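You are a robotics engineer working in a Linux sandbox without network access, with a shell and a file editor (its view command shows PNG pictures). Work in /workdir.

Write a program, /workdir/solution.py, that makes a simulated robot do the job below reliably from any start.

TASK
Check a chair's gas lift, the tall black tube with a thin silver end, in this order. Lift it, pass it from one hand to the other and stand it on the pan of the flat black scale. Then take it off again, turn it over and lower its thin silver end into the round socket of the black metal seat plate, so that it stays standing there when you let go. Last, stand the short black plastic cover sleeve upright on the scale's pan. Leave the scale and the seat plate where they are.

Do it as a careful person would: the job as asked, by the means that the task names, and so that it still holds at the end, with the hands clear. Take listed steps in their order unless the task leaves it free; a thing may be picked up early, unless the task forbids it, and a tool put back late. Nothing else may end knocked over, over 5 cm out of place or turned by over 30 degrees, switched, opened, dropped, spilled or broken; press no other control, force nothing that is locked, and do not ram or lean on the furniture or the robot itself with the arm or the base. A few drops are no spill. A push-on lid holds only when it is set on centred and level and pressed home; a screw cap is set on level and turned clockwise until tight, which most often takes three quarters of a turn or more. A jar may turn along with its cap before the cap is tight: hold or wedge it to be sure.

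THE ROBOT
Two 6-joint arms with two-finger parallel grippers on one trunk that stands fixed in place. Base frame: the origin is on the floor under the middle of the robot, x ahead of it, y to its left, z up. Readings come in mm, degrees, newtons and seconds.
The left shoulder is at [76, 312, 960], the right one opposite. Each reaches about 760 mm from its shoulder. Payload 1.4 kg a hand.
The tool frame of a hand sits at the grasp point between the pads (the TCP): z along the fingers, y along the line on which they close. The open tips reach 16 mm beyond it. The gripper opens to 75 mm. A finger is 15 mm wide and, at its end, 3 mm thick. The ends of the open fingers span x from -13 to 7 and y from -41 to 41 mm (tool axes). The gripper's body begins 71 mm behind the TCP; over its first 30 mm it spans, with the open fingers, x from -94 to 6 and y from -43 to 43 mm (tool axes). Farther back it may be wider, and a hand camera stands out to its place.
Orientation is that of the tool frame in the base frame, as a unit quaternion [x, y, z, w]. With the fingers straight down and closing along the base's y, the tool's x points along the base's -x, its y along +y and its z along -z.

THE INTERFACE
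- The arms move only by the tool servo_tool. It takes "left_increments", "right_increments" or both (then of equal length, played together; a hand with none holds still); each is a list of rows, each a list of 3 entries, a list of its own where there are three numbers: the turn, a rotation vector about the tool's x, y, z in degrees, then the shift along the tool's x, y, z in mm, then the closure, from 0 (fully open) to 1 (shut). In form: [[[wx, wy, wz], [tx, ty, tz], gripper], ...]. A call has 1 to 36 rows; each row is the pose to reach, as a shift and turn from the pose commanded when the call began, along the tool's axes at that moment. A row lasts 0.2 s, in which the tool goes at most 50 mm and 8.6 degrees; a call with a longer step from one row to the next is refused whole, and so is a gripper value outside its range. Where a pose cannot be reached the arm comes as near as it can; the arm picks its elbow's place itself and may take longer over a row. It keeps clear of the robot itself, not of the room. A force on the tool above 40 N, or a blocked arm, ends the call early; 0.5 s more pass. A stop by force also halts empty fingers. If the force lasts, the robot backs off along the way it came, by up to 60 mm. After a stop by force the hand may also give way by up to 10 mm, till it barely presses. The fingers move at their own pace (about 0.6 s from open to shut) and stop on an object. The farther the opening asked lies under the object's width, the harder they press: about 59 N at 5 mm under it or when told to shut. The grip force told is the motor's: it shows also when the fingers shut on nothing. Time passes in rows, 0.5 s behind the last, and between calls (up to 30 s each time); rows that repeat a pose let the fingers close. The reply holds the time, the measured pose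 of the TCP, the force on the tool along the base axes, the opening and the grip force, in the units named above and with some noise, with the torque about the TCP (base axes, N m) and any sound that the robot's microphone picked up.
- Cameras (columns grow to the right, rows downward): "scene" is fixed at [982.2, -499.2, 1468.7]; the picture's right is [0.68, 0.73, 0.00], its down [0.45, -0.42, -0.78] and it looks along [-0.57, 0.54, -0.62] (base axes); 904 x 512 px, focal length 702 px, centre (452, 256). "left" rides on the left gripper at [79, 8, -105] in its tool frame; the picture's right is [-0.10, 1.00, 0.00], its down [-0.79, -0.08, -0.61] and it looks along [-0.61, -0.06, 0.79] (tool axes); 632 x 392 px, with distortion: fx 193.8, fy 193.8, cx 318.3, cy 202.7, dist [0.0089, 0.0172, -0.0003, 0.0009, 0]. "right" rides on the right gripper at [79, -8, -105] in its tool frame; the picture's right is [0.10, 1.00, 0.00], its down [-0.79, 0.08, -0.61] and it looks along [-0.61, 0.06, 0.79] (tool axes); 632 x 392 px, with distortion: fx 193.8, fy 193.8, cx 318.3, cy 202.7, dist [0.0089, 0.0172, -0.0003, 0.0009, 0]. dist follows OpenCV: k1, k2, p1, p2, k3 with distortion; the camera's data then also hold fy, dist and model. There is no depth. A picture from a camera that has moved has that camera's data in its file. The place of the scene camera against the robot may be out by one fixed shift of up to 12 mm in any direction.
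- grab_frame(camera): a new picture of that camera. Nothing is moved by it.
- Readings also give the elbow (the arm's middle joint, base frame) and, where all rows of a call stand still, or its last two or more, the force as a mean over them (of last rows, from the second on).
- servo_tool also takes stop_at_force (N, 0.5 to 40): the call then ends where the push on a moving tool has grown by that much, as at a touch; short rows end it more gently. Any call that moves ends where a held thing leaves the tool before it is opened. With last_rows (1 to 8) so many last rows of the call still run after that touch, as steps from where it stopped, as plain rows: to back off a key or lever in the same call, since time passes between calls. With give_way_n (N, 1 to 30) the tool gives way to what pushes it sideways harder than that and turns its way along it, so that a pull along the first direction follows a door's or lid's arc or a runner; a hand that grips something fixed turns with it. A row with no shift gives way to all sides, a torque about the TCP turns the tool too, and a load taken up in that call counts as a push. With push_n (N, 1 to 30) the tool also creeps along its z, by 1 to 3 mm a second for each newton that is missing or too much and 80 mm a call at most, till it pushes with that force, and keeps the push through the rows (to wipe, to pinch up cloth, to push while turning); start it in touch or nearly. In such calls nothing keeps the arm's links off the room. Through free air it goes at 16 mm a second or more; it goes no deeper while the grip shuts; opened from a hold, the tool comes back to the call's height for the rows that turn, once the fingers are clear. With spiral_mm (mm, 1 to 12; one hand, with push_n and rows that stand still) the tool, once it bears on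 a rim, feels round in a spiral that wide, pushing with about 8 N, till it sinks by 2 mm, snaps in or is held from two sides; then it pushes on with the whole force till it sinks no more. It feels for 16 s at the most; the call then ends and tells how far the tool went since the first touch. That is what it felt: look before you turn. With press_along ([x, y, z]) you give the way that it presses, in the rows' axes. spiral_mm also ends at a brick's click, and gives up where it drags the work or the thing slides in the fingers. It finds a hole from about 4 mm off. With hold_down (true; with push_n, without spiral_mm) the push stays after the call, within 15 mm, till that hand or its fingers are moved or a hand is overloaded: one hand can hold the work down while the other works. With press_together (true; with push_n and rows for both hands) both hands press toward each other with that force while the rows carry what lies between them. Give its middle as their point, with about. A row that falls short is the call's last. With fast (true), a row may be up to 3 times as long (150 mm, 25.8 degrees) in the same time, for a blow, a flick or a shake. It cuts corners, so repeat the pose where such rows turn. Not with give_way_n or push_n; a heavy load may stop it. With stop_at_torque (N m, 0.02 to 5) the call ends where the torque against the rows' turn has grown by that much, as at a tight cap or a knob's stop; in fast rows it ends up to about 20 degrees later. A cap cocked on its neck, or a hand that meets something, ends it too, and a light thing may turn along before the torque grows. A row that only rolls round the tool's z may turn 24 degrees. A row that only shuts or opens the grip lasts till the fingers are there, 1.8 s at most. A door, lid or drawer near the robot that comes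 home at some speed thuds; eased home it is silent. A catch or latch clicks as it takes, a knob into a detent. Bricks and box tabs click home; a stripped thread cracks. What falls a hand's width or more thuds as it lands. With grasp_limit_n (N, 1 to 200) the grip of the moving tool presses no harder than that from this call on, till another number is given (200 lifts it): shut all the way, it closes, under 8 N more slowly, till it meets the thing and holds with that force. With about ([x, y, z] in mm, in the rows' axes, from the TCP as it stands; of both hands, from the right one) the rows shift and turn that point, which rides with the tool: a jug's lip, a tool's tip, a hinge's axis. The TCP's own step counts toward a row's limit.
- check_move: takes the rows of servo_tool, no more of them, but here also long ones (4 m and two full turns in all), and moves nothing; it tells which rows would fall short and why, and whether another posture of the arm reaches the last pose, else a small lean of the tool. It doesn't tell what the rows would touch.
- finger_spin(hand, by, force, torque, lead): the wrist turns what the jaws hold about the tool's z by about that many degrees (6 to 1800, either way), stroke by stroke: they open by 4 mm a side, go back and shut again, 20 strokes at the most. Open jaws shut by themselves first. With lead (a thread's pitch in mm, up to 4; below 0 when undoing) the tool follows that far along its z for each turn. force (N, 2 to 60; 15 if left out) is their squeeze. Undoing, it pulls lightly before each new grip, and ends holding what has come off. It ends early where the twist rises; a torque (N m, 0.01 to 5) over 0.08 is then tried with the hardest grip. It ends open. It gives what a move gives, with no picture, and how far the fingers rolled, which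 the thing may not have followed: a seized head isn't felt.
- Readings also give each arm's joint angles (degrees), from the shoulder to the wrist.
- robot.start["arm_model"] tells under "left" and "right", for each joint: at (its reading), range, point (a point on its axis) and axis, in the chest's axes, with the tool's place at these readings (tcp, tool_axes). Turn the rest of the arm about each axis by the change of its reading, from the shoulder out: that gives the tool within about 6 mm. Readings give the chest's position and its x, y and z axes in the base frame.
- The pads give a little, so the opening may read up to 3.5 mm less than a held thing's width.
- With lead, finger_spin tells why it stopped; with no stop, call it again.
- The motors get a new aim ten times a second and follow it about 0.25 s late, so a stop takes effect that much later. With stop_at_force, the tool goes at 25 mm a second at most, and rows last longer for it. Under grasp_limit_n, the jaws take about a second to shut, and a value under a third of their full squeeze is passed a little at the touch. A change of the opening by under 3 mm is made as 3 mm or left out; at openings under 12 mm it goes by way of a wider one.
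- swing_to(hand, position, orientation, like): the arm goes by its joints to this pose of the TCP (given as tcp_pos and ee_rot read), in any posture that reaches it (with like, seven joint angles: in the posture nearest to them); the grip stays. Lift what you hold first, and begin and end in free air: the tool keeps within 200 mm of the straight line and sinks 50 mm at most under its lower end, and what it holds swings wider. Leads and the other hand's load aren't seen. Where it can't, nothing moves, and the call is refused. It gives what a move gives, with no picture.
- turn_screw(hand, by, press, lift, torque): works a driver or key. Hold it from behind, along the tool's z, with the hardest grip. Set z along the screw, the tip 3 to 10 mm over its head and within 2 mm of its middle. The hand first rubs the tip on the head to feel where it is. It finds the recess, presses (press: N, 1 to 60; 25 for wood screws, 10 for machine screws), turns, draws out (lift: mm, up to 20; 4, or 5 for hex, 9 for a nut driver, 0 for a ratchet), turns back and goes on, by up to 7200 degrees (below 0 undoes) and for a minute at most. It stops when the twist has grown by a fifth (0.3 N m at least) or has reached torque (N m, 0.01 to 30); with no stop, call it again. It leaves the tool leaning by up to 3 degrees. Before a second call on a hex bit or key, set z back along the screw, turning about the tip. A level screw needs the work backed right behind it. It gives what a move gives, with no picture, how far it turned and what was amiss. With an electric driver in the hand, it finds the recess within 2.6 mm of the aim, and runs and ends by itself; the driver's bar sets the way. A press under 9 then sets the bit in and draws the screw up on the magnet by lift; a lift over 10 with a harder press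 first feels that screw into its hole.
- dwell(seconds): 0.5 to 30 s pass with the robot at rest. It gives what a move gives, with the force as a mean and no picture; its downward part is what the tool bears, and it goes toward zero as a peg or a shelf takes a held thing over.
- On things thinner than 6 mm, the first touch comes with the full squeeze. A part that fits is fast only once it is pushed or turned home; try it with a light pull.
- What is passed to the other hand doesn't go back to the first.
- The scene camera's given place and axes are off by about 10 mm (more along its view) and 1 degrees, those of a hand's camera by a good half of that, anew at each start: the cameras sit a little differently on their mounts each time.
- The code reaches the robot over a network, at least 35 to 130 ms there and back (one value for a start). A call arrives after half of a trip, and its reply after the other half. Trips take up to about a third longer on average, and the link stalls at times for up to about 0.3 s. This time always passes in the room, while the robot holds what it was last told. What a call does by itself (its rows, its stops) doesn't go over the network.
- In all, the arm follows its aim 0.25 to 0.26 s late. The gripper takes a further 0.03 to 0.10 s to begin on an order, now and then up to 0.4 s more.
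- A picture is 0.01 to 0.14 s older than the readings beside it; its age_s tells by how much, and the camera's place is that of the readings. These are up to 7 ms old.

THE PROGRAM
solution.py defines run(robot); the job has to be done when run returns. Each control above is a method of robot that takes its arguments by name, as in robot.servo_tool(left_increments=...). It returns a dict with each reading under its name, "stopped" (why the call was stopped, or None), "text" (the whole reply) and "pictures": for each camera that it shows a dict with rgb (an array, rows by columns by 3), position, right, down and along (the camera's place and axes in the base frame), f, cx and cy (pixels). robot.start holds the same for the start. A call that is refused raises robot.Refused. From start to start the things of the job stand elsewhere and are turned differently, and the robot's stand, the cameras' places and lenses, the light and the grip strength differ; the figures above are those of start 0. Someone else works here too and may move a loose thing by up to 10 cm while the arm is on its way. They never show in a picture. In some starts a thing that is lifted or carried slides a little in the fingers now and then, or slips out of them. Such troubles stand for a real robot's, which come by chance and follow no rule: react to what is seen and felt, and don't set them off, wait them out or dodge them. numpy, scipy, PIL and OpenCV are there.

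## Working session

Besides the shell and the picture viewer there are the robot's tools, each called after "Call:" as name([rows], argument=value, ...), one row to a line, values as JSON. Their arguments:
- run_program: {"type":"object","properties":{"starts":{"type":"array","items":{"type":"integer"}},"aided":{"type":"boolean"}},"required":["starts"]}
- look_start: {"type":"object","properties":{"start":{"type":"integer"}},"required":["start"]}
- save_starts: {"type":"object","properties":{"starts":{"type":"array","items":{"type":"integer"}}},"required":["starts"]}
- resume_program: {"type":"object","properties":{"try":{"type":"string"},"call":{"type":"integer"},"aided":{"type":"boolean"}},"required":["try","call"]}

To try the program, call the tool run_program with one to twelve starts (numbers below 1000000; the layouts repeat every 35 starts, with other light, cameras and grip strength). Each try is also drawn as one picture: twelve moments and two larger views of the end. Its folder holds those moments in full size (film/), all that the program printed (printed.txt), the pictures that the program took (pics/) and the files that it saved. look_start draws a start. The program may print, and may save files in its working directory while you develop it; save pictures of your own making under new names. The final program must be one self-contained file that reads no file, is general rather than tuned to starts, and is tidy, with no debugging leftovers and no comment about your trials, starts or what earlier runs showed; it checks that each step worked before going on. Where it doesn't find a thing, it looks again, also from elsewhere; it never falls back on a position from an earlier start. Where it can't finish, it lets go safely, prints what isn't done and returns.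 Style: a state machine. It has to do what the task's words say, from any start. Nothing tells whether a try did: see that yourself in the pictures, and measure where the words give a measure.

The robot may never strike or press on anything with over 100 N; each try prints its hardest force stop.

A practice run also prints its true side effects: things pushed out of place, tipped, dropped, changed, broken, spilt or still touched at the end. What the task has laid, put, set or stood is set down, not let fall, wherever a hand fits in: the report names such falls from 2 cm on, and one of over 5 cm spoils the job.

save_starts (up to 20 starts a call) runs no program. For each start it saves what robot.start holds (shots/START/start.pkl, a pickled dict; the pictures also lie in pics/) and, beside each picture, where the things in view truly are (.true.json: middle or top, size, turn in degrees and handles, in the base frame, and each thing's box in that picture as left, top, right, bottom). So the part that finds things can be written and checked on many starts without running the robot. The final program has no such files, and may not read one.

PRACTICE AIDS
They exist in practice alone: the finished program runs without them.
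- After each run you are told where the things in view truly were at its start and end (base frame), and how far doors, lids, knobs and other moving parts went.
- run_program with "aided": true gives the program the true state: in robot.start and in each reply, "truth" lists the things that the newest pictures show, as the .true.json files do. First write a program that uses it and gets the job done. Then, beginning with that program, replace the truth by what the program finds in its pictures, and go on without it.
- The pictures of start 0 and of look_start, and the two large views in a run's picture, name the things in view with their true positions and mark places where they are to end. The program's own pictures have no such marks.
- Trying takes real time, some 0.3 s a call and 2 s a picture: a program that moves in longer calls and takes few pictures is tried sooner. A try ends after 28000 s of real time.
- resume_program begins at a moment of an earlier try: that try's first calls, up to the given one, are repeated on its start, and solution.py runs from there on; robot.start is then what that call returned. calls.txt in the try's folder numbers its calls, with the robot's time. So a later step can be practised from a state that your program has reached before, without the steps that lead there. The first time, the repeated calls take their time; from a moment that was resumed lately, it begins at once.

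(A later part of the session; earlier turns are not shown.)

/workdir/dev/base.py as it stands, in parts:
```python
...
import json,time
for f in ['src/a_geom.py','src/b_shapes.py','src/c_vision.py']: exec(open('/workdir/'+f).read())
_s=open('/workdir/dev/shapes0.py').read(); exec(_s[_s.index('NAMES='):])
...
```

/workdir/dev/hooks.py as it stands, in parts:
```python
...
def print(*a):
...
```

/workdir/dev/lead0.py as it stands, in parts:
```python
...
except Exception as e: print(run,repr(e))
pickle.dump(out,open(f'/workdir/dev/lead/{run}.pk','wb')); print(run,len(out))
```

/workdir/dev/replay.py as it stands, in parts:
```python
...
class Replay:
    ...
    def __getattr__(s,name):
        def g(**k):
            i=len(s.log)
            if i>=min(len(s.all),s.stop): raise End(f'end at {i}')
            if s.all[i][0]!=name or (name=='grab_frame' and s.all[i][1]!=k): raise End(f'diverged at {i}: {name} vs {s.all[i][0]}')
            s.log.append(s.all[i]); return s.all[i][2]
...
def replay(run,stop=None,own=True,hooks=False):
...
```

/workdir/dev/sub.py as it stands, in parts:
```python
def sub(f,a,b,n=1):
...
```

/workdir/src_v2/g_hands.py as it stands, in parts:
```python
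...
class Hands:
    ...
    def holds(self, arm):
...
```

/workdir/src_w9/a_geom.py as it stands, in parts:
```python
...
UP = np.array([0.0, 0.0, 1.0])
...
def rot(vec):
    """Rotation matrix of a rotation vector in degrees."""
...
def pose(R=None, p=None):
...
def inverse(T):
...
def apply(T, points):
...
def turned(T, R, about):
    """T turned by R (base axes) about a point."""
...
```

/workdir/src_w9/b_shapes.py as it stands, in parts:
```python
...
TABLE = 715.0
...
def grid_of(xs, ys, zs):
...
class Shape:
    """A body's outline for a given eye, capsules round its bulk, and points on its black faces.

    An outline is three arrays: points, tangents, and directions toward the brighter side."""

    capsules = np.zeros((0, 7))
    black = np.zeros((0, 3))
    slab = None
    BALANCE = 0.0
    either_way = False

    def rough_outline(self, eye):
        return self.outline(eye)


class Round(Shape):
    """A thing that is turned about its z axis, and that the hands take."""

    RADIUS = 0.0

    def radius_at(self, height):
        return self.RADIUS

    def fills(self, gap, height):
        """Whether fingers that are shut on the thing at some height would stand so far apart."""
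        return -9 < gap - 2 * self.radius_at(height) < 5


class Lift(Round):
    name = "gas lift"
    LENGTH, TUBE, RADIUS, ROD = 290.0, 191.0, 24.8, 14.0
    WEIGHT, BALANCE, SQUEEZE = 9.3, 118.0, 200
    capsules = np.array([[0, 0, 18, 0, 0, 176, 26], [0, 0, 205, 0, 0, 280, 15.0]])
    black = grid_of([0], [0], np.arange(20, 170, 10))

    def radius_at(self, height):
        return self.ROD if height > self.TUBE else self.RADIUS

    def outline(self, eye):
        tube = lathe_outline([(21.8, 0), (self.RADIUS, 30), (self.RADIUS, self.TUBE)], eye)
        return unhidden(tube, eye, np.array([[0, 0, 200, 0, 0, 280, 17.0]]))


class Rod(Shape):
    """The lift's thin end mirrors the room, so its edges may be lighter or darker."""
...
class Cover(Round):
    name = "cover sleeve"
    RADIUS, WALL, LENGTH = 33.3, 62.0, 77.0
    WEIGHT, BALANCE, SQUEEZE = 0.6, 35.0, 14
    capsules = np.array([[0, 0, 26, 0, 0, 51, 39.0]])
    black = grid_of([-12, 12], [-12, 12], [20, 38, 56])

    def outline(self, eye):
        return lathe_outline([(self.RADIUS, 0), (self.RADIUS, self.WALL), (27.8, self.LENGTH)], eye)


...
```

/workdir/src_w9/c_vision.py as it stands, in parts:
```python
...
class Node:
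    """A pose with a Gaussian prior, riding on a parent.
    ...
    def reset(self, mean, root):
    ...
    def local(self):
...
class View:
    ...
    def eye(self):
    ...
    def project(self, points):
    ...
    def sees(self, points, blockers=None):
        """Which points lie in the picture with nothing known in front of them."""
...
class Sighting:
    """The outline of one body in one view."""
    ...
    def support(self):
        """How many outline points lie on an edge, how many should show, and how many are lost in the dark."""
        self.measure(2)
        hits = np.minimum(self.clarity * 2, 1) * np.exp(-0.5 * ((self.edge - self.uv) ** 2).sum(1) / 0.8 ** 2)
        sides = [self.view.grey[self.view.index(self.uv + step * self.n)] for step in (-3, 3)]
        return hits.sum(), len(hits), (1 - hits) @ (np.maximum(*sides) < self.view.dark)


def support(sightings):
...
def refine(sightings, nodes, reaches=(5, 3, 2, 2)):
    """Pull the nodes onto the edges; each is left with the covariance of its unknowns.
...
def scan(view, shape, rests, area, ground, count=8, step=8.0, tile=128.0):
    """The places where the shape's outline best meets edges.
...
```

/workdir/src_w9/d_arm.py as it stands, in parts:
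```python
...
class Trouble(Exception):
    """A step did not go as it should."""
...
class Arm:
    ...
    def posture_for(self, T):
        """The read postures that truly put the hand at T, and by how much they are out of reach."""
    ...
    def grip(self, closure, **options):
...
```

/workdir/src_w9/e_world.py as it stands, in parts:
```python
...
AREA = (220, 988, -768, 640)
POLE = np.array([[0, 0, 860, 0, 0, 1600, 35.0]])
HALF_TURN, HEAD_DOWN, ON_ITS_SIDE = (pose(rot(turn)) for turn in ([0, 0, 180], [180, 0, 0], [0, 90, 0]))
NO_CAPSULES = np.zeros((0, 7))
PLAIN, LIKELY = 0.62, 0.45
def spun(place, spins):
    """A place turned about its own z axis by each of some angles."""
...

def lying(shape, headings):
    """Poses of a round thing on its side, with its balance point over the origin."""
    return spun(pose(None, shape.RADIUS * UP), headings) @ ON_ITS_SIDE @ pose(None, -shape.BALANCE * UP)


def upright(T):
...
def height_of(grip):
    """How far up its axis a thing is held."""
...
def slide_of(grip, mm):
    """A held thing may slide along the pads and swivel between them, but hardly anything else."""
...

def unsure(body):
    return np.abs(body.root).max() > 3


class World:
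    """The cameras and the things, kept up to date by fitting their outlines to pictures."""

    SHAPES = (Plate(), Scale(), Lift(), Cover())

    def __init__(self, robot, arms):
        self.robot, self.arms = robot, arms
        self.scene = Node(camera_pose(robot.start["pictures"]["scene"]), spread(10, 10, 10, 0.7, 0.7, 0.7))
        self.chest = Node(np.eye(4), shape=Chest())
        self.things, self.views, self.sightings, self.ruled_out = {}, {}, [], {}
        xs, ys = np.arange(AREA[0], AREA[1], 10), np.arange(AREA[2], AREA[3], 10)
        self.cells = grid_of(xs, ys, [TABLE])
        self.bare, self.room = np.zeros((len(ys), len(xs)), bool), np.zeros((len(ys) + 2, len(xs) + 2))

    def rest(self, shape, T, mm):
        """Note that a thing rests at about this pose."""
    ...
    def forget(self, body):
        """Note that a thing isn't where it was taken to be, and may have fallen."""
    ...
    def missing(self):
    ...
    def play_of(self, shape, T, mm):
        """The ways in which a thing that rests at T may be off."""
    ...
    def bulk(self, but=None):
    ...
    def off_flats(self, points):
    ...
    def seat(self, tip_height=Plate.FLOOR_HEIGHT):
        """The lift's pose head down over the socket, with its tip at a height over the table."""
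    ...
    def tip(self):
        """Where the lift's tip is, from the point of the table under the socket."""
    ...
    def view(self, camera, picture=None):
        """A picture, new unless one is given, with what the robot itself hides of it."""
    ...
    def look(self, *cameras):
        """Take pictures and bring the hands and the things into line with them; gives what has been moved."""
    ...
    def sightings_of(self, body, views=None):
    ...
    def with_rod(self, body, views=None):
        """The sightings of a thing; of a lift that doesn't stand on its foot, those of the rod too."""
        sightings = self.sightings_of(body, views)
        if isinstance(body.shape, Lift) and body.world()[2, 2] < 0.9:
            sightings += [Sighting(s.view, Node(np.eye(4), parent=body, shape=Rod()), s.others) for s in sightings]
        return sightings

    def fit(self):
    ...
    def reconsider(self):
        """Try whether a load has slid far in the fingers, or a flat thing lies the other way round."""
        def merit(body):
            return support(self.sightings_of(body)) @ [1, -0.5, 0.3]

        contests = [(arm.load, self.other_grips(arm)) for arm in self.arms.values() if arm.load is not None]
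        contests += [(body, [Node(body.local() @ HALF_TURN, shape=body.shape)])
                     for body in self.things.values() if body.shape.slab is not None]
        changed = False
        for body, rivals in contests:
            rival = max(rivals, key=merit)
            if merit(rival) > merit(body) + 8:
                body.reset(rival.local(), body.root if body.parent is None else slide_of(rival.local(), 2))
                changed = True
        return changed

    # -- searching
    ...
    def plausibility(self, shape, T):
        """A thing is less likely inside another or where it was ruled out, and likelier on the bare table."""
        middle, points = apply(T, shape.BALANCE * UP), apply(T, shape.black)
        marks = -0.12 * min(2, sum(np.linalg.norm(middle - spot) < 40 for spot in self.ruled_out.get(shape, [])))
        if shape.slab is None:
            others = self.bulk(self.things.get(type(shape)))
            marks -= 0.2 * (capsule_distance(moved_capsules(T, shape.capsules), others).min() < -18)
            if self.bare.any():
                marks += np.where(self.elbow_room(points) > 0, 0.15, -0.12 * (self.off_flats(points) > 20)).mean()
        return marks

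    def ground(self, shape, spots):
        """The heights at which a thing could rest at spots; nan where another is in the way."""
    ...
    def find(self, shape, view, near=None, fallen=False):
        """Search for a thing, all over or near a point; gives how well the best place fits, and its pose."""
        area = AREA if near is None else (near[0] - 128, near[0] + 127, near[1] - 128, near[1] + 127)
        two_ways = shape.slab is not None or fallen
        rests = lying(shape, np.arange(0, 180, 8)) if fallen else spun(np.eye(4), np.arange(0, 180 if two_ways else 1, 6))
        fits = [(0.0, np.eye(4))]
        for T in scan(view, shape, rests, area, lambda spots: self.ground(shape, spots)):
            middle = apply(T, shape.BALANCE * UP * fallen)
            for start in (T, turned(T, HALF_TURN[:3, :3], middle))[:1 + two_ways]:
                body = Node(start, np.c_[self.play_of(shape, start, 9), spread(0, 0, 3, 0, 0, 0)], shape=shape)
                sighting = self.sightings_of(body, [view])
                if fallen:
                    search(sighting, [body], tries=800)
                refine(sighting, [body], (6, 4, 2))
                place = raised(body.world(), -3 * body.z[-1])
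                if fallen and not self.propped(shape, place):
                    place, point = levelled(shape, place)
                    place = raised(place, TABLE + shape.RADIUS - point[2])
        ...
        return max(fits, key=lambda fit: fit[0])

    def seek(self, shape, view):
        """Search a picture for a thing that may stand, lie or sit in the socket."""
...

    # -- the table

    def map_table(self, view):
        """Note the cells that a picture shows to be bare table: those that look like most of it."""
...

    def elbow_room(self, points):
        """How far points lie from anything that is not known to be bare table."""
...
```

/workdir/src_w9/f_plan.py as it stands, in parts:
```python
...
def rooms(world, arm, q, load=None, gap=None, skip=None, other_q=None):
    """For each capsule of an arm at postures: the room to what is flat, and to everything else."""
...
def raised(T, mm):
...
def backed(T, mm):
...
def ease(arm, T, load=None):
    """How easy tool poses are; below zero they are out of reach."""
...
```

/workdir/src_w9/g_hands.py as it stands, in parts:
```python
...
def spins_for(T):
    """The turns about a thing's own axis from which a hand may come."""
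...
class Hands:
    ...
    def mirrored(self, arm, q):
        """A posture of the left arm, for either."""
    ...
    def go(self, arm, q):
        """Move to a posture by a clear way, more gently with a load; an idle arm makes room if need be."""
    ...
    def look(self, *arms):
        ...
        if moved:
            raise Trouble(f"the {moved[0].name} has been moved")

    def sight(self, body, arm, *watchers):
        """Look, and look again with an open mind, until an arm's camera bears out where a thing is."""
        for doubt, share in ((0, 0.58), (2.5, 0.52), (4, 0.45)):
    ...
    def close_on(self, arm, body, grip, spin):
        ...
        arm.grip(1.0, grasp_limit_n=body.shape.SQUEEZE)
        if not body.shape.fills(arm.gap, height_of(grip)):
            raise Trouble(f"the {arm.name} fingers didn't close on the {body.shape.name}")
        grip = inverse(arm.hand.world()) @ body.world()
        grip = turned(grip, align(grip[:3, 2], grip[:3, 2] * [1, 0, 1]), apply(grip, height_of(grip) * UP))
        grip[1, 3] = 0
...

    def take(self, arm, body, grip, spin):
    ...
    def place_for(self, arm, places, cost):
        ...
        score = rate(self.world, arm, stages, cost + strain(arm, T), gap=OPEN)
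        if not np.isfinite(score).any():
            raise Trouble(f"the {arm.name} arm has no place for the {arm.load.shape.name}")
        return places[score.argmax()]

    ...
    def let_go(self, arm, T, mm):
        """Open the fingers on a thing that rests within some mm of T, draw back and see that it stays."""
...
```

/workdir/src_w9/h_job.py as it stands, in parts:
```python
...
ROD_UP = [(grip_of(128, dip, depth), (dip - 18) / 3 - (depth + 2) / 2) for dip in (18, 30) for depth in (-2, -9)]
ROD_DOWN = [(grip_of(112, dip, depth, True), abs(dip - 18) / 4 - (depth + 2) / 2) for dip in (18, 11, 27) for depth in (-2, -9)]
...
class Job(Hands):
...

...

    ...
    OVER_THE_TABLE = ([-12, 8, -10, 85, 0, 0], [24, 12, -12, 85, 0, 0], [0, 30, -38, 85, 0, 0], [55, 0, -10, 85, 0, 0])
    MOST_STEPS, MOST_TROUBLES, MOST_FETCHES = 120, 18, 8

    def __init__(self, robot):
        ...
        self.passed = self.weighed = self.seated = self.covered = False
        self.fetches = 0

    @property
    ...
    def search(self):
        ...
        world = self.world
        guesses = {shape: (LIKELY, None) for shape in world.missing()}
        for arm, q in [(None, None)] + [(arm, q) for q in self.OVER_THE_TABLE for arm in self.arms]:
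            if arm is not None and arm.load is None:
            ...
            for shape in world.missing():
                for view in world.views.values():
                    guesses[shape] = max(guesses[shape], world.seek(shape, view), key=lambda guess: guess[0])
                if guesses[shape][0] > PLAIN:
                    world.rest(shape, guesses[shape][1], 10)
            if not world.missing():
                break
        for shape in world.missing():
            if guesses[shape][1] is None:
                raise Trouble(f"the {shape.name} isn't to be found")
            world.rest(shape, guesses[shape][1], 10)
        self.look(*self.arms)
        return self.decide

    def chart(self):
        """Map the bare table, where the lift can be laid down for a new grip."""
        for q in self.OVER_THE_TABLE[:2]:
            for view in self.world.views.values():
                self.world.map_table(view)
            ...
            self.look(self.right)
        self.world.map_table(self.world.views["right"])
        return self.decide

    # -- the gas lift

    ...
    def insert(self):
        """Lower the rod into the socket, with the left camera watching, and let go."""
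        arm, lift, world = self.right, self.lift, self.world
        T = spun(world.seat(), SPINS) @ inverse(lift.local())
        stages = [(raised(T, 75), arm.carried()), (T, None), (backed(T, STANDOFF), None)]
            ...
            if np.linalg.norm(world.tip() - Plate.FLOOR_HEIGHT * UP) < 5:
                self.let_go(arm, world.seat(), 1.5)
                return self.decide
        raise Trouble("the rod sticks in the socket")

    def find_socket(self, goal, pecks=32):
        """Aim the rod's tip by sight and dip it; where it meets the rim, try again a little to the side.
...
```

```bash
cd /workdir/dev && cat > /tmp/p1.py <<'E'
import sys; sys.path.insert(0,'/workdir/dev')
from sub import sub
sub('b_shapes.py','''    An outline is three arrays: points, tangents, and directions toward the brighter side."""
''','''    An outline is three arrays: points, tangents, and directions toward the brighter side.
    A glossy round side mirrors its surroundings at the very edge; gloss is the mm that this blurs."""
''')
sub('b_shapes.py','''    BALANCE = 0.0
    either_way = False''','''    BALANCE = gloss = 0.0
    either_way = False''')
sub('b_shapes.py','''    RADIUS = 0.0

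''','''    RADIUS, gloss = 0.0, 1.1

''')
sub('c_vision.py','''        hits = np.minimum(self.clarity * 2, 1) * np.exp(-0.5 * ((self.edge - self.uv) ** 2).sum(1) / 0.8 ** 2)
''','''        distance = np.linalg.norm(apply(self.body.world(), self.local) - self.view.eye(), axis=1)
        slack = np.clip(self.body.shape.gloss * self.view.focal[0] / distance, 0.8, 1.4)
        hits = np.minimum(self.clarity * 2, 1) * np.exp(-0.5 * ((self.edge - self.uv) ** 2).sum(1) / slack ** 2)
''')
sub('e_world.py','''def unsure(body):
    return np.abs(body.root).max() > 3
''','''def unsure(body):
    return np.abs(body.root).max() > 3


def rods_of(sightings):
    return [Sighting(s.view, Node(np.eye(4), parent=s.body, shape=Rod()), s.others) for s in sightings]


def merit(sightings):
    """How much speaks for a pose: outline on edges counts for it, outline plainly off them against it."""
    return support(sightings) @ [1, -0.5, 0.3]
''')
sub('e_world.py','''        if isinstance(body.shape, Lift) and body.world()[2, 2] < 0.9:
            sightings += [Sighting(s.view, Node(np.eye(4), parent=body, shape=Rod()), s.others) for s in sightings]
        return sightings
''','''        return sightings + rods_of(sightings) if isinstance(body.shape, Lift) and body.world()[2, 2] < 0.9 else sightings
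''')
sub('e_world.py','''        def merit(body):
            return support(self.sightings_of(body)) @ [1, -0.5, 0.3]

''','')
sub('e_world.py','''            rival = max(rivals, key=merit)
            if merit(rival) > merit(body) + 8:
                body.reset(rival.local(), body.root if body.parent is None else slide_of(rival.local(), 2))
                changed = True
        return changed
''','''            rival = max(rivals, key=lambda node: merit(self.sightings_of(node)))
            if merit(self.sightings_of(rival)) > merit(self.sightings_of(body)) + 8:
                body.reset(rival.local(), body.root if body.parent is None else slide_of(rival.local(), 2))
                changed = True
        return changed

    def swap_ends(self):
        """The tube of a lying or held lift looks alike both ways round; gives whether the rod shows at its other end."""
        body = self.things.get(Lift)
        if body is None or (body.parent is None and upright(body.world())):
            return False
        rival = Node(body.local() @ pose(None, Lift.TUBE * UP) @ HEAD_DOWN, parent=body.parent, shape=body.shape)
        own, other = (merit(tube + rods_of(tube)) for tube in map(self.sightings_of, (body, rival)))
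        if other > own + 12:
            T = rival.local()
            body.reset(T, self.play_of(body.shape, T, 3) if body.parent is None else slide_of(T, 3))
        return other > own + 12
''')
sub('e_world.py','''        self.things, self.views, self.sightings, self.ruled_out = {}, {}, [], {}
''','''        self.things, self.views, self.sightings, self.ruled_out, self.before = {}, {}, [], {}, None
''')
sub('e_world.py','''        """A thing is less likely inside another or where it was ruled out, and likelier on the bare table."""''',
'''        """A thing is likelier on the bare table, less likely in another, where it was ruled out or nothing changed."""''')
sub('e_world.py','''            if self.bare.any():
                marks += np.where(self.elbow_room(points) > 0, 0.15, -0.12 * (self.off_flats(points) > 20)).mean()
        return marks
''','''            if self.before is not None:
                marks += np.where(self.elbow_room(points) > 0, 0.15, -0.12 * (self.off_flats(points) > 20)).mean()
                marks -= 0.3 * self.unchanged(points[points[:, 2] < points[:, 2].min() + 40], others).mean()
        return marks

    def unchanged(self, points, blockers):
        """Which points the scene camera shows no darker than it did before the work began."""
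        now = self.views["scene"]
        seen = now.sees(points, blockers) & self.before.sees(points) & (self.off_flats(points) > 20)
        index = now.index(now.project(points))
        return seen & (now.grey[index] > 0.8 * self.before.grey[index])
''')
sub('e_world.py','''    def elbow_room(self, points):''','''    def remember_scene(self):
        """Keep the scene camera's picture, without the things in it, as the background of later searches."""
        self.before = self.views["scene"]
        self.before.blockers = np.r_[self.before.blockers, self.bulk() + [0, 0, 0, 0, 0, 0, 6]]

    def elbow_room(self, points):''')
sub('h_job.py','''        self.world.map_table(self.world.views["right"])
        return self.decide''','''        self.world.map_table(self.world.views["right"])
        self.look()
        self.world.remember_scene()
        return self.decide''')
sub('g_hands.py','''            raise Trouble(f"the {moved[0].name} has been moved")
''','''            raise Trouble(f"the {moved[0].name} has been moved")
        if self.world.swap_ends():
            raise Trouble("the gas lift points the other way")
''')
sub('g_hands.py','''        if not body.shape.fills(arm.gap, height_of(grip)):
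            raise''','''        if not body.shape.fills(arm.gap, height_of(grip)):
            if body.parent is None and not arm.holds():
                self.world.forget(body)
            raise''')
sub('h_job.py','''        self.fetches = 0
''','''        self.fetches = self.insertions = 0
''')
sub('h_job.py','''        """Lower the rod into the socket, with the left camera watching, and let go."""
        arm, lift, world = self.right, self.lift, self.world
''','''        """Lower the rod into the socket, with the left camera watching, and let go; failing that, take a new grip."""
        arm, lift, world = self.right, self.lift, self.world
        self.insertions += 1
''')
sub('h_job.py','''        if not np.isfinite(score).any():
            return self.lay_down
''','''        if not np.isfinite(score).any() or self.insertions % (self.INSERTIONS_PER_GRIP + 1) == 0:
            return self.lay_down
''')
sub('h_job.py','''    MOST_STEPS, MOST_TROUBLES, MOST_FETCHES = 120, 18, 8''','''    MOST_STEPS, MOST_TROUBLES, MOST_FETCHES, INSERTIONS_PER_GRIP = 120, 18, 8, 4''')
sub('h_job.py','''                self.let_go(arm, world.seat(), 1.5)
                return self.decide
        raise Trouble("the rod sticks in the socket")''','''                self.let_go(arm, world.seat(), 1.5)
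                return self.decide
            if np.linalg.norm(world.tip()[:2]) > 15:
                break
        raise Trouble("the rod doesn't go home in the socket")''')
E
python3 /tmp/p1.py && grep -n "bare.any\|\.before" ../src/*.py
```

```text
../src/e_world.py:74:        self.things, self.views, self.sightings, self.ruled_out, self.before = {}, {}, [], {}, None
../src/e_world.py:190:            arm.before_looking()
../src/e_world.py:310:            if self.before is not None:
../src/e_world.py:318:        seen = now.sees(points, blockers) & self.before.sees(points) & (self.off_flats(points) > 20)
../src/e_world.py:320:        return seen & (now.grey[index] > 0.8 * self.before.grey[index])
../src/e_world.py:377:        self.before = self.views["scene"]
../src/e_world.py:378:        self.before.blockers = np.r_[self.before.blockers, self.bulk() + [0, 0, 0, 0, 0, 0, 6]]
../src/h_job.py:66:        if not world.bare.any():
```

```bash
cd /workdir/dev && cat > /tmp/p2.py <<'E'
import sys; sys.path.insert(0,'/workdir/dev')
from sub import sub
sub('h_job.py','''        self.look()
        self.world.remember_scene()
''','')
sub('h_job.py','''        for q in self.OVER_THE_TABLE[:2]:
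''','''        self.world.remember_scene()
        for q in self.OVER_THE_TABLE[:2]:
''')
E
python3 /tmp/p2.py; sh mk.sh; cat > t32.py <<'E'
"""replay with the current dev build; print the log from the first trouble on, and keep the job"""
import sys; from replay import *
run,stop=sys.argv[1],int(sys.argv[2])
J,G,loc=replay(run,stop,own=False,hooks=True)
L=G['_dbg']; k=next((i for i,l in enumerate(L) if l.startswith('Trouble')),len(L)-10)
print('\n'.join(l[:170] for l in L[max(k,len(L)-int(sys.argv[3])):]))
E
cat ../dev/base.py | head -20; export OMP_NUM_THREADS=1; (python3 t32.py 035_start208 125 8 > /tmp/o1 2>&1; python3 t32.py 033_start85 153 14 >> /tmp/o1 2>&1) & (python3 t32.py 033_start87 133 20 > /tmp/o2 2>&1;  python3 t32.py 033_start80 120 14 >> /tmp/o2 2>&1); wait; cat /tmp/o1 /tmp/o2
```

```text
from ld import *
import json,time
for f in ['src/a_geom.py','src/b_shapes.py','src/c_vision.py']: exec(open('/workdir/'+f).read())
_s=open('/workdir/dev/shapes0.py').read(); exec(_s[_s.index('NAMES='):])
SH=dict(lift=Lift(),cover=Cover(),scale=Scale(),plate=Plate())
def start(st): return pickle.load(open(f'/workdir/shots/{st}/start.pkl','rb'))
def armcaps(d):
    caps=[]
    for h in('left','right'):
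        k=Kinematics(d['arm_model'][h],np.array(d['chest position'])); a,b,c,w,_,T=k.chain(k.posture(d[h+'_joint angles']))
        caps+=[[*a-[0,0,80],*a,50],[*a,*b,45],[*b,*c,50],[*c,*w,60],[*w,*T[:3,3],70]]
    return np.array(caps+[[0,0,900,0,0,1500,35]])
replay: End('diverged at 105: servo_tool vs grab_frame')
  L96 sr se:92/77 sc:95/- ga:84/92 co:99/- | [434.4 -571.8 738.8] t90.4 err [0.4 1.2 -2.2] 89 s130 dip17 dep-5 0.8s
  97 grip r 0.0 74.9
  98 line r [1.2 -1.3 -1.3][-0.6 -0.4 0.2]
  L100 sr se:92/91 sc:95/- ga:67/86 co:99/- | [433.7 -569.9 739.8] t90.0 err [1.7 2.1 -0.2] 90 0.8s
STATE take_lift 100 t 191.4
  hold right -2.6 [-2.0 -0.0 112.0] dip -18
  102 go r 2 [-19, 60, -31, 66, -16, -66] [-1.6 1.1 2.6][-0.1 0.1 -0.2]
  L104 sr se:92/83 sc:95/- ga:69/69 co:99/- | [432.7 -571.1 739.8] t90.0 err [0.7 0.9 -0.2] 90 0.5s
replay: End('diverged at 150: servo_tool vs grab_frame')
  find cover sleeve 0.83 [750.7 346.7 715.0][0.0 0.0 1.0]
  L141 slr se:98/-/89 sc:97/-/97 co:95/93/81 1.1s
Trouble in recover: the cover sleeve has been moved
STATE recover 141 t 282.9
  143 line r [0.1 -0.6 1.2][0.0 -0.2 0.1]
  L146 slr se:98/-/92 sc:97/-/99 co:95/92/82 0.7s
STATE search 146 t 290.0
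  L149 slr se:98/-/92 sc:97/-/99 co:95/93/82 0.7s
  find gas lift 0.36 [378.3 -68.2 715.0][0.0 0.0 1.0]
  find gas lift 0.38 [739.9 284.1 739.8][-0.9 0.4 0.0]
  find gas lift 0.21 [980.5 286.3 715.0][0.0 0.0 1.0]
  find gas lift 0.25 [742.4 283.6 739.8][-0.9 0.4 0.0]
  find gas lift 0.32 [707.8 316.1 715.0][0.0 0.0 1.0]
  find gas lift 0.51 [737.3 280.0 739.8][-0.9 0.4 0.0]
replay: End('diverged at 105: servo_tool vs grab_frame')
  L93 sr se:96/84 sc:80/- ga:-/97 co:99/- | [510.8 -559.9 737.2] t90.2 err [-2.2 2.1 -2.8] 90 s129 dip19 dep-4 0.4s
  94 grip r 0.0 74.8
  95 line r [2.1 -1.9 3.1][-0.1 -0.4 0.3]
  L97 sr se:100/88 sc:80/- ga:-/76 co:99/- | [516.5 -562.7 739.8] t90.0 err [-0.5 2.3 -0.2] 90 0.5s
STATE take_lift 97 t 188.9
  hold right -5.6 [-9.0 -0.0 112.0] dip -18
  99 go r 2 [-46, 54, -21, 48, 18, 82] [2.4 -2.9 3.6][-1.0 -0.6 0.4]
  L101 sr se:97/51 sc:80/- ga:-/86 co:99/- | [516.5 -561.4 739.8] t90.0 err [-0.5 3.6 -0.2] 90 0.4s
  102 line r [2.1 -1.6 3.3][0.8 0.7 0.2]
  L104 sr se:97/44 sc:80/- ga:-/80 co:99/- | [517.1 -560.4 739.8] t90.0 err [0.1 4.6 -0.2] 90 0.4s
replay: End('diverged at 102: servo_tool vs grab_frame')
  hold right -inf None
  hold right -inf None
  hold right -inf None
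  hold left -inf None
  hold left -inf None
STATE drag_lift 95 t 176.5
  hold left -0.9 [-11.0 0.0 265.0] dip -0
  hold right -7.5 [-11.0 0.0 230.0] dip -0
  96 go r 1 [-42, -15, 0, 85, 0, 0] [1.4 -2.0 -3.6][1.2 -0.5 0.1]
  97 grip l 0.41333333333333333 44.1
  98 go l 1 [-12, 50, -34, 78, 6, 46] [-0.9 -0.6 -1.4][-0.2 0.5 -0.1]
  L100 sl se:95/- sc:90/- co:98/- ga:43/40 | [543.7 164.9 737.3] t83.7 err [4.7 3.9 -8.7] 97 0.8s
Trouble in drag_lift: the gas lift points the other way
STATE recover 100 t 202.0
```

```bash
cd /workdir && python3 -c "
import cv2,numpy as np
a=cv2.imread('/tmp/rp/v100.jpg'); b=cv2.imread('runs/033_start85/v152.jpg')
print(a.shape,b.shape)
cv2.imwrite('/tmp/a.jpg',np.vstack([a[:,:1536],np.hstack([b[:,:904],b[:,1536:]])]))"
```

```text
(512, 1536, 3) (512, 2168, 3)
```

View /tmp/a.jpg

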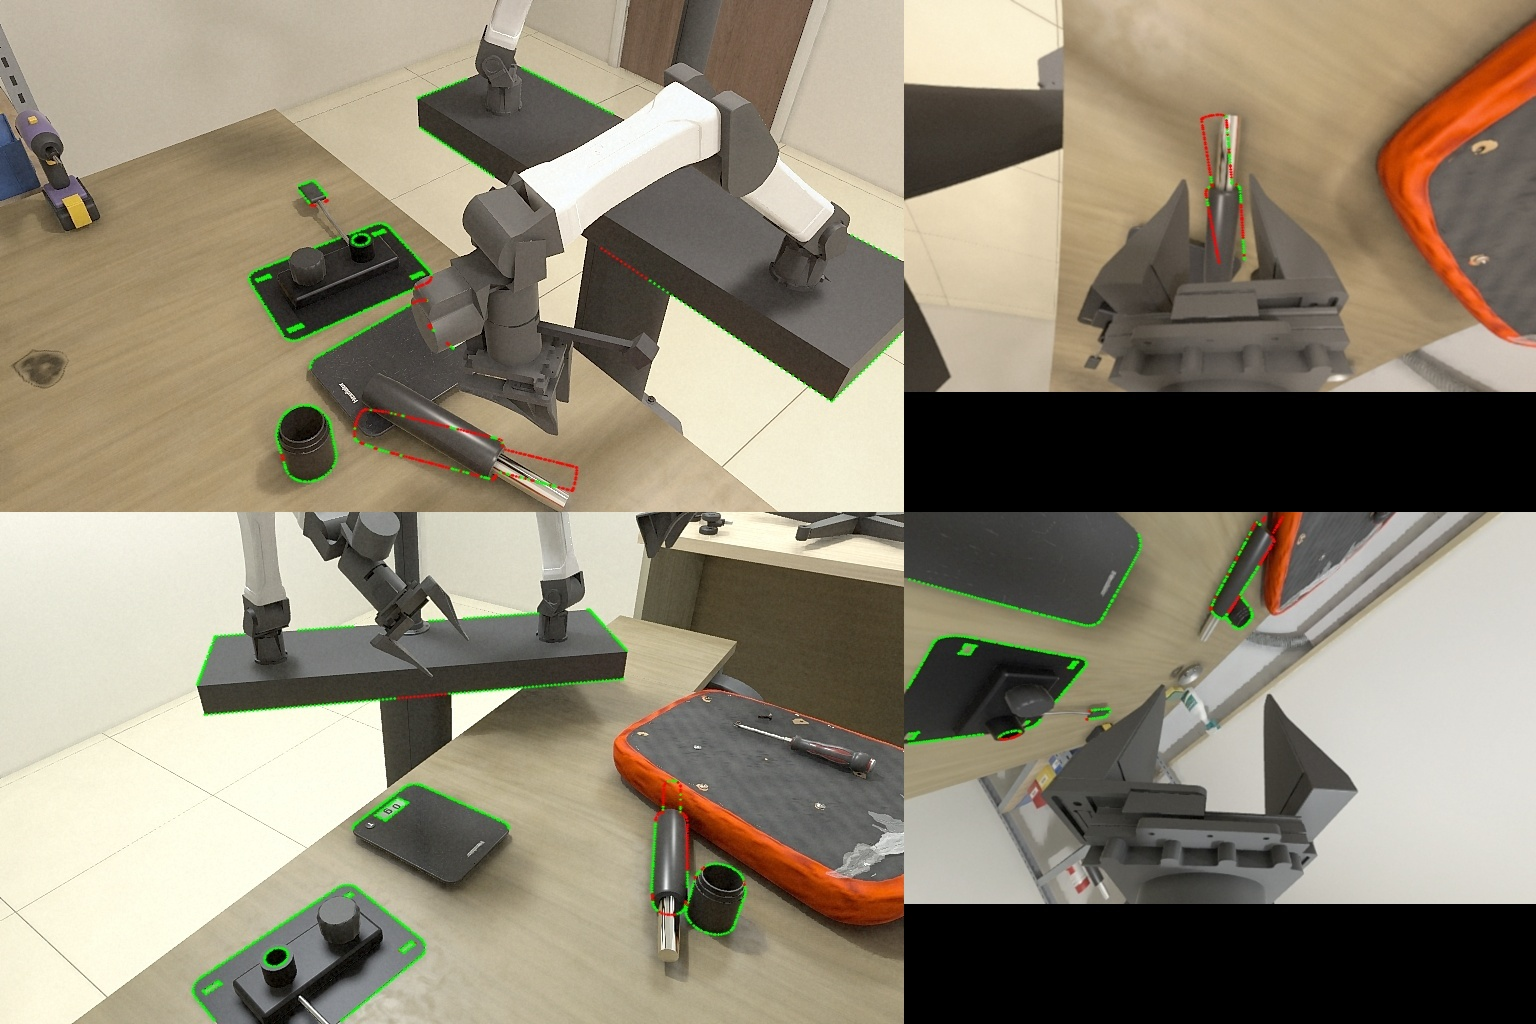

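```bash
cd /workdir/dev && cat > /tmp/p3.py <<'E'
import sys; sys.path.insert(0,'/workdir/dev')
from sub import sub
sub('b_shapes.py','''    LENGTH, TUBE, RADIUS, ROD = 290.0, 191.0, 24.8, 14.0
''','''    LENGTH, TUBE, RADIUS, ROD, MIDDLE = 290.0, 191.0, 24.8, 14.0, 95.5
''')
sub('b_shapes.py','''    black = grid_of([0], [0], np.arange(20, 170, 10))''','''    black = grid_of([-11, 11], [-11, 11], np.arange(20, 180, 17))''')
sub('b_shapes.py','''    RADIUS, WALL, LENGTH = 33.3, 62.0, 77.0''','''    RADIUS, WALL, LENGTH, MIDDLE = 33.3, 62.0, 77.0, 37.0''')
sub('b_shapes.py','''    """A thing that is turned about its z axis, and that the hands take."""''','''    """A thing that is turned about its z axis, and that the hands take; MIDDLE is that of its black part."""''')
sub('b_shapes.py','''    BALANCE = gloss = 0.0''','''    BALANCE = MIDDLE = gloss = 0.0''')
sub('e_world.py','''HALF_TURN, HEAD_DOWN, ON_ITS_SIDE = (pose(rot(turn)) for turn in ([0, 0, 180], [180, 0, 0], [0, 90, 0]))''',
'''HALF_TURN, HEAD_DOWN = pose(rot([0, 0, 180])), pose(rot([180, 0, 0]))''')
sub('e_world.py','''def lying(shape, headings):
    """Poses of a round thing on its side, with its balance point over the origin."""
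    return spun(pose(None, shape.RADIUS * UP), headings) @ ON_ITS_SIDE @ pose(None, -shape.BALANCE * UP)
''','''def lying(shape, headings, slope=0.0):
    """Poses of a round thing on its side, with its balance point over the origin."""
    return spun(pose(None, shape.RADIUS * UP), headings) @ pose(rot([0, 90 + slope, 0])) @ pose(None, -shape.BALANCE * UP)


def other_way_round(shape, T):
    """The pose that looks most like T: a flat thing half turned, a round one end for end."""
    return T @ HALF_TURN if shape.slab is not None else T @ pose(None, 2 * shape.MIDDLE * UP) @ HEAD_DOWN
''')
sub('e_world.py','''[Node(body.local() @ HALF_TURN, shape=body.shape)]''','''[Node(other_way_round(body.shape, body.local()), shape=body.shape)]''')
sub('e_world.py','''        rival = Node(body.local() @ pose(None, Lift.TUBE * UP) @ HEAD_DOWN, parent=body.parent, shape=body.shape)
        own, other = (merit(tube + rods_of(tube)) for tube in map(self.sightings_of, (body, rival)))
        if other > own + 12:
            T = rival.local()
            body.reset(T, self.play_of(body.shape, T, 3) if body.parent is None else slide_of(T, 3))
        return other > own + 12
''','''        T = other_way_round(body.shape, body.local())
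        own, other = (merit(tube + rods_of(tube)) for tube in map(self.sightings_of, (body, Node(T, None, body.parent, body.shape))))
        swap = other > max(own, 0) + 12
        if swap:
            body.reset(T, self.play_of(body.shape, T, 3) if body.parent is None else slide_of(T, 3))
        return swap
''')
sub('e_world.py','''                marks -= 0.3 * self.unchanged(points[points[:, 2] < points[:, 2].min() + 40], others).mean()''',
'''                marks -= 0.5 * max(self.unchanged(points[points[:, 2] < TABLE + 80], others).mean() - 0.4, 0)''')
sub('e_world.py','''        area = AREA if near is None else (near[0] - 128, near[0] + 127, near[1] - 128, near[1] + 127)
        two_ways = shape.slab is not None or fallen
        rests = lying(shape, np.arange(0, 180, 8)) if fallen else spun(np.eye(4), np.arange(0, 180 if two_ways else 1, 6))
        fits = [(0.0, np.eye(4))]
        for T in scan(view, shape, rests, area, lambda spots: self.ground(shape, spots)):
            middle = apply(T, shape.BALANCE * UP * fallen)
            for start in (T, turned(T, HALF_TURN[:3, :3], middle))[:1 + two_ways]:
''','''        area = AREA if near is None else (near[0] - 128, near[0] + 127, near[1] - 128, near[1] + 127)
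        two_ways, headings = shape.slab is not None or fallen, np.arange(0, 180, 8)
        rests = lying(shape, headings) if fallen else spun(np.eye(4), np.arange(0, 180 if two_ways else 1, 6))
        found = scan(view, shape, rests, area, lambda spots: self.ground(shape, spots))
        if fallen and isinstance(shape, Lift):
            rests = np.concatenate([lying(shape, headings, slope) for slope in (-6.5, 6.5)])
            found += scan(view, shape, rests, area, lambda spots: np.where(self.off_flats(spots) < 120, TABLE + 11, np.nan), 6)
        fits = [(0.0, np.eye(4))]
        for T in found:
            for start in (T, other_way_round(shape, T))[:1 + two_ways]:
''')
sub('/workdir/dev/replay.py','''            i=len(s.log)
''','''            while name!='grab_frame' and len(s.log)<len(s.all) and s.all[len(s.log)][0]=='grab_frame': s.log.append(s.all[len(s.log)])
            i=len(s.log)
''')
E
python3 /tmp/p3.py; grep -n "ON_ITS_SIDE" ../src/*; sh mk.sh; export OMP_NUM_THREADS=1; (python3 t32.py 035_start208 112 3 > /tmp/o1 2>&1; python3 t32.py 033_start85 153 14 >> /tmp/o1 2>&1;python3 t32.py 033_start86 99 16 >> /tmp/o1 2>&1) & (python3 t32.py 033_start87 133 22 > /tmp/o2 2>&1;  python3 t32.py 033_start80 100 18 >> /tmp/o2 2>&1); wait; cat /tmp/o1 /tmp/o2
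```

```text
replay: End('end at 114')
  L104 sr se:92/83 sc:95/- ga:69/69 co:99/- | [432.7 -571.1 739.8] t90.0 err [0.7 0.9 -0.2] 90 0.6s
  107 line r [1.3 -0.2 -1.1][0.1 0.0 0.1]
  L109 sr se:92/93 sc:95/- ga:77/68 co:99/- | [432.3 -571.9 739.8] t90.0 err [0.3 0.1 -0.2] 90 0.5s
replay: End('end at 153')
  find gas lift 0.16 [607.9 352.1 715.0][0.0 0.0 1.0]
  find gas lift 0.49 [566.2 366.1 739.8][0.9 -0.4 -0.0]
  find gas lift 0.26 [707.8 316.1 715.0][0.0 0.0 1.0]
  find gas lift 0.63 [737.3 280.0 739.8][-0.9 0.4 0.0]
  L152 slr se:98/-/92 sc:96/-/99 co:95/98/98 ga:82/46/71 | [693.2 306.9 739.8] t90.0 err [0.2 -0.1 -0.2] 90 1.3s
STATE take_lift 152 t 290.0
  hold right -inf None
  hold right -inf None
  hold right -inf None
  hold left -inf None
  hold left -inf None
STATE drag_lift 152 t 290.0
  hold left -17.0 [-11.0 0.0 35.0] dip -25
  hold right -inf None
replay: End('end at 99')
  find gas lift 0.24 [757.9 114.3 715.0][0.0 0.0 1.0]
  find gas lift 0.77 [640.9 -198.5 739.8][0.9 -0.3 -0.0]
  find gas lift 0.24 [596.4 105.7 715.0][0.0 0.0 1.0]
  find gas lift 0.46 [531.7 124.4 763.7][-1.0 -0.1 -0.1]
  find gas lift 0.23 [834.9 -370.5 715.0][0.0 0.0 1.0]
  find gas lift 0.16 [1001.0 -863.2 739.8][-0.6 0.8 0.0]
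  L98 slr se:91/-/- sc:96/99/- co:98/99/- ga:82/-/- | [778.0 -246.8 739.8] t90.0 err [-1.0 -0.8 -0.2] 90 1.0s
STATE take_lift 98 t 181.0
  hold right -inf None
  hold right -inf None
  hold right -inf None
  hold left -inf None
  hold left -inf None
STATE drag_lift 98 t 181.0
  hold left -inf None
  hold right -21.8 [-11.0 0.0 35.0] dip -25
replay: End('end at 133')
  find gas lift 0.44 [546.3 76.8 761.0][-1.0 -0.1 -0.0]
  find gas lift 0.52 [606.0 -754.4 715.0][0.0 0.0 1.0]
  find gas lift 0.37 [782.2 -741.2 739.8][0.8 -0.5 -0.0]
  125 go r 1 [-42, -15, 0, 85, 0, 0] [-0.3 -0.0 0.1][0.4 0.2 0.9]
  126 go l 1 [-12, 8, -10, 85, 0, 0] [-1.5 1.2 -1.4][0.2 0.4 0.4]
  L129 slr se:97/93/91 sc:80/97/- co:99/98/98 0.8s
  find gas lift 0.3 [312.2 -387.0 715.0][0.0 0.0 1.0]
  find gas lift 0.48 [321.6 -241.5 744.4][0.3 -1.0 0.1]
  find gas lift 0.34 [729.1 -646.1 715.0][0.0 0.0 1.0]
  find gas lift 0.64 [707.7 -471.1 739.8][-0.8 0.6 0.0]
  find gas lift 0.46 [722.4 -715.0 715.0][0.0 0.0 1.0]
  find gas lift 0.67 [706.0 -472.9 739.8][-0.8 0.6 0.0]
  L132 slr se:97/94/94 sc:80/97/- co:99/97/99 ga:-/62/60 | [586.7 -395.1 739.8] t90.0 err [-3.3 -5.1 -0.2] 90 0.9s
STATE take_lift 132 t 256.9
  hold right -inf None
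  hold right -inf None
  hold right -inf None
  hold left -inf None
  hold left -inf None
STATE drag_lift 132 t 256.9
  hold left -inf None
  hold right -1.0 [-11.0 0.0 230.0] dip -0
replay: End('end at 100')
  find gas lift 0.67 [582.3 22.6 752.8][-0.3 0.9 -0.1]
  find gas lift 0.37 [568.3 115.7 715.0][0.0 0.0 1.0]
  find gas lift 0.69 [606.4 28.3 740.0][-0.4 0.9 -0.0]
  find gas lift 0.0 [0.0 0.0 0.0][0.0 0.0 1.0]
  find gas lift 0.0 [0.0 0.0 0.0][0.0 0.0 1.0]
  L95 slr se:96/-/- sc:96/-/- co:97/98/- ga:42/84/- | [543.8 165.2 737.6] t83.6 err [4.8 4.2 -8.4] 97 0.9s
STATE take_lift 95 t 176.5
  hold right -inf None
  hold right -inf None
  hold right -inf None
  hold left -inf None
  hold left -inf None
STATE drag_lift 95 t 176.5
  hold left -0.9 [-11.0 0.0 265.0] dip -0
  hold right -7.5 [-11.0 0.0 230.0] dip -0
  96 go r 1 [-42, -15, 0, 85, 0, 0] [1.4 -2.0 -3.6][1.2 -0.5 0.1]
  97 grip l 0.41333333333333333 44.1
  98 go l 1 [-12, 50, -34, 78, 6, 46] [-0.9 -0.6 -1.4][-0.2 0.5 -0.1]
```

```bash
cd /workdir/dev && cat > /tmp/p4.py <<'E'
import sys; sys.path.insert(0,'/workdir/dev')
from sub import sub
sub('e_world.py','''    # -- the table
''','''    def adopt(self, shape, guesses):
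        """Take a thing to be at one of some (fit, pose): of those that fit best, the one on which the pictures agree."""
        best = max(fit for fit, _ in guesses)
        bodies = [Node(T, self.play_of(shape, T, 6), shape=shape) for fit, T in guesses if fit > best - 0.1]
        for body in bodies:
            refine(self.with_rod(body), [body], (6, 4, 2))
        self.rest(shape, max(bodies, key=lambda body: merit(self.with_rod(body))).mean, 10)

    # -- the table
''')
sub('h_job.py','''        guesses = {shape: (LIKELY, None) for shape in world.missing()}
''','''        guesses = {shape: [] for shape in world.missing()}
''')
sub('h_job.py','''                for view in world.views.values():
                    guesses[shape] = max(guesses[shape], world.seek(shape, view), key=lambda guess: guess[0])
                if guesses[shape][0] > PLAIN:
                    world.rest(shape, guesses[shape][1], 10)
''','''                guesses[shape] += [guess for view in world.views.values() if (guess := world.seek(shape, view))[0] > LIKELY]
                if any(fit > PLAIN for fit, _ in guesses[shape]):
                    world.adopt(shape, guesses[shape])
''')
sub('h_job.py','''            if guesses[shape][1] is None:
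                raise Trouble(f"the {shape.name} isn't to be found")
            world.rest(shape, guesses[shape][1], 10)
''','''            if not guesses[shape]:
                raise Trouble(f"the {shape.name} isn't to be found")
            world.adopt(shape, guesses[shape])
''')
E
python3 /tmp/p4.py; sh mk.sh; cat > t33.py <<'E'
import sys; from replay import *
J,G,loc=replay(sys.argv[1],int(sys.argv[2]),own=False,hooks=True)
print('\n'.join(l[:150] for l in G['_dbg'][-9:]))
globals().update({k:G[k] for k in 'ROD_UP ROD_DOWN spun spins_for inverse ease rooms backed raised'.split()})
W=J.world; b=J.lift; sp=spins_for(b.world())
for arm in J.arms:
  for nm,gr in(('up',ROD_UP[0][0]),('dn',ROD_DOWN[0][0])):
    T=spun(b.world(),sp)@inverse(gr)
    e=np.min([ease(arm,T),ease(arm,backed(T,70)),ease(arm,raised(T,50),(b.shape,gr))],0)
    bl,rm=rooms(W,arm,arm.posture_for(T)[0],gap=75,skip=b,other_q=J.mirrored(arm.other,J.PARKED))
    print(arm.name,nm,'ease',e.round(),'below',bl.min(-1).round(),'room',rm.min(-1).round())
E
export OMP_NUM_THREADS=1; python3 t33.py 033_start87 133 > /tmp/o1 2>&1 & python3 t33.py 033_start80 96 > /tmp/o2 2>&1; wait; tail -8 /tmp/o1; cat /tmp/o2
```

```text
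  hold left -inf None
STATE drag_lift 132 t 256.9
  hold left -inf None
  hold right -1.0 [-11.0 0.0 230.0] dip -0
left up ease [-165. -170. -160. -174. -155. -181. -149. -187. -142. -193. -134. -199. -125.] below [ 7.  3.  3. -1.  0. -4. -3. -6. -4. -2. -5.  0. -4.] room [-18.  -9. -21.   2. -15.  16.  -4.  29.  -9.  42. -19.  50. -27.]
left dn ease [-255. -261. -250. -268. -245. -278. -240. -288. -236. -301. -233. -315. -232.] below [10.  7.  6.  4.  3.  3.  0.  4. -0.  8.  1. 15.  4.] room [65. 65. 66. 64. 67. 64. 68. 63. 69. 54. 70. 43. 72.]
right up ease [-35. -36. -35. -36. -35. -36. -34. -36. -32. -35. -29. -34. -31.] below [  9.   5.   5.   1.   1.  -4.  -4.  -8.  -8. -13. -13. -16. -16.] room [39. 43. 36. 46. 34. 45. 31. 37. 29. 29. 28. 25. 19.]
right dn ease [ -88.  -83.  -94.  -78. -101.  -74. -111.  -71. -121.  -70. -135.  -73. -149.] below [ 7.  5.  3.  2. -0. -2. -2. -5. -3. -7. -2. -8.  1.] room [20. 25. 12. 27.  3. 29. -5. 30. -1. 28. 15. 26. -0.]
replay: End('end at 96')
  find gas lift 0.21 [604.7 -181.6 715.0][0.0 0.0 1.0]
  find gas lift 0.67 [582.3 22.6 752.8][-0.3 0.9 -0.1]
  find gas lift 0.37 [568.3 115.7 715.0][0.0 0.0 1.0]
  find gas lift 0.69 [606.4 28.3 740.0][-0.4 0.9 -0.0]
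  find gas lift 0.0 [0.0 0.0 0.0][0.0 0.0 1.0]
  find gas lift 0.0 [0.0 0.0 0.0][0.0 0.0 1.0]
  L95 slr se:96/-/- sc:96/-/- co:97/98/- ga:80/64/- | [538.1 161.2 745.9] t96.6 err [-0.9 0.2 -0.1] 97 0.9s
STATE take_lift 95 t 176.5
  hold right -16.5 [-9.0 -0.0 112.0] dip -18
left up ease [ -2.  -4.  -1.  -5.   0.  -5.   3.  -5. -20.  -5. -47.  -3. -72.] below [17. 13. 13.  9.  9.  4.  4. -0. -0. -5. -2. -9. -1.] room [100. 103.  96. 106.  93. 110.  90. 114.  86. 119.  83. 123.  80.]
left dn ease [ -32.  -21.  -45.  -11.  -59.    0.  -78.    9.  -96.   14. -117.   15. -137.] below [18. 14. 14. 11. 10.  7.  6.  2.  4. -2.  3. -6.  6.] room [ 77.  70.  85.  65.  95.  61. 100.  70. 101.  80. 100.  89.  99.]
right up ease [-114.  -97. -130.  -85. -147.  -69. -168.  -56. -188.  -42. -209.  -30. -230.] below [  0.   4.  -3.  -6.  -5. -11.   1. -15.  12. -15.  15.  -3.  21.] room [88. 87. 89. 86. 89. 84. 89. 82. 88. 78. 87. 73. 85.]
right dn ease [ -54.  -43.  -68.  -31.  -84.  -17. -108.   -3. -132.   10. -157.   15. -180.] below [ -2.  -5.  -6.  -3. -10.   2. -14.   2.  -8.  -2.   4.  -6.   8.] room [110. 105. 108.  95. 107.  83. 105.  74. 103.  80. 100.  89.  98.]
```

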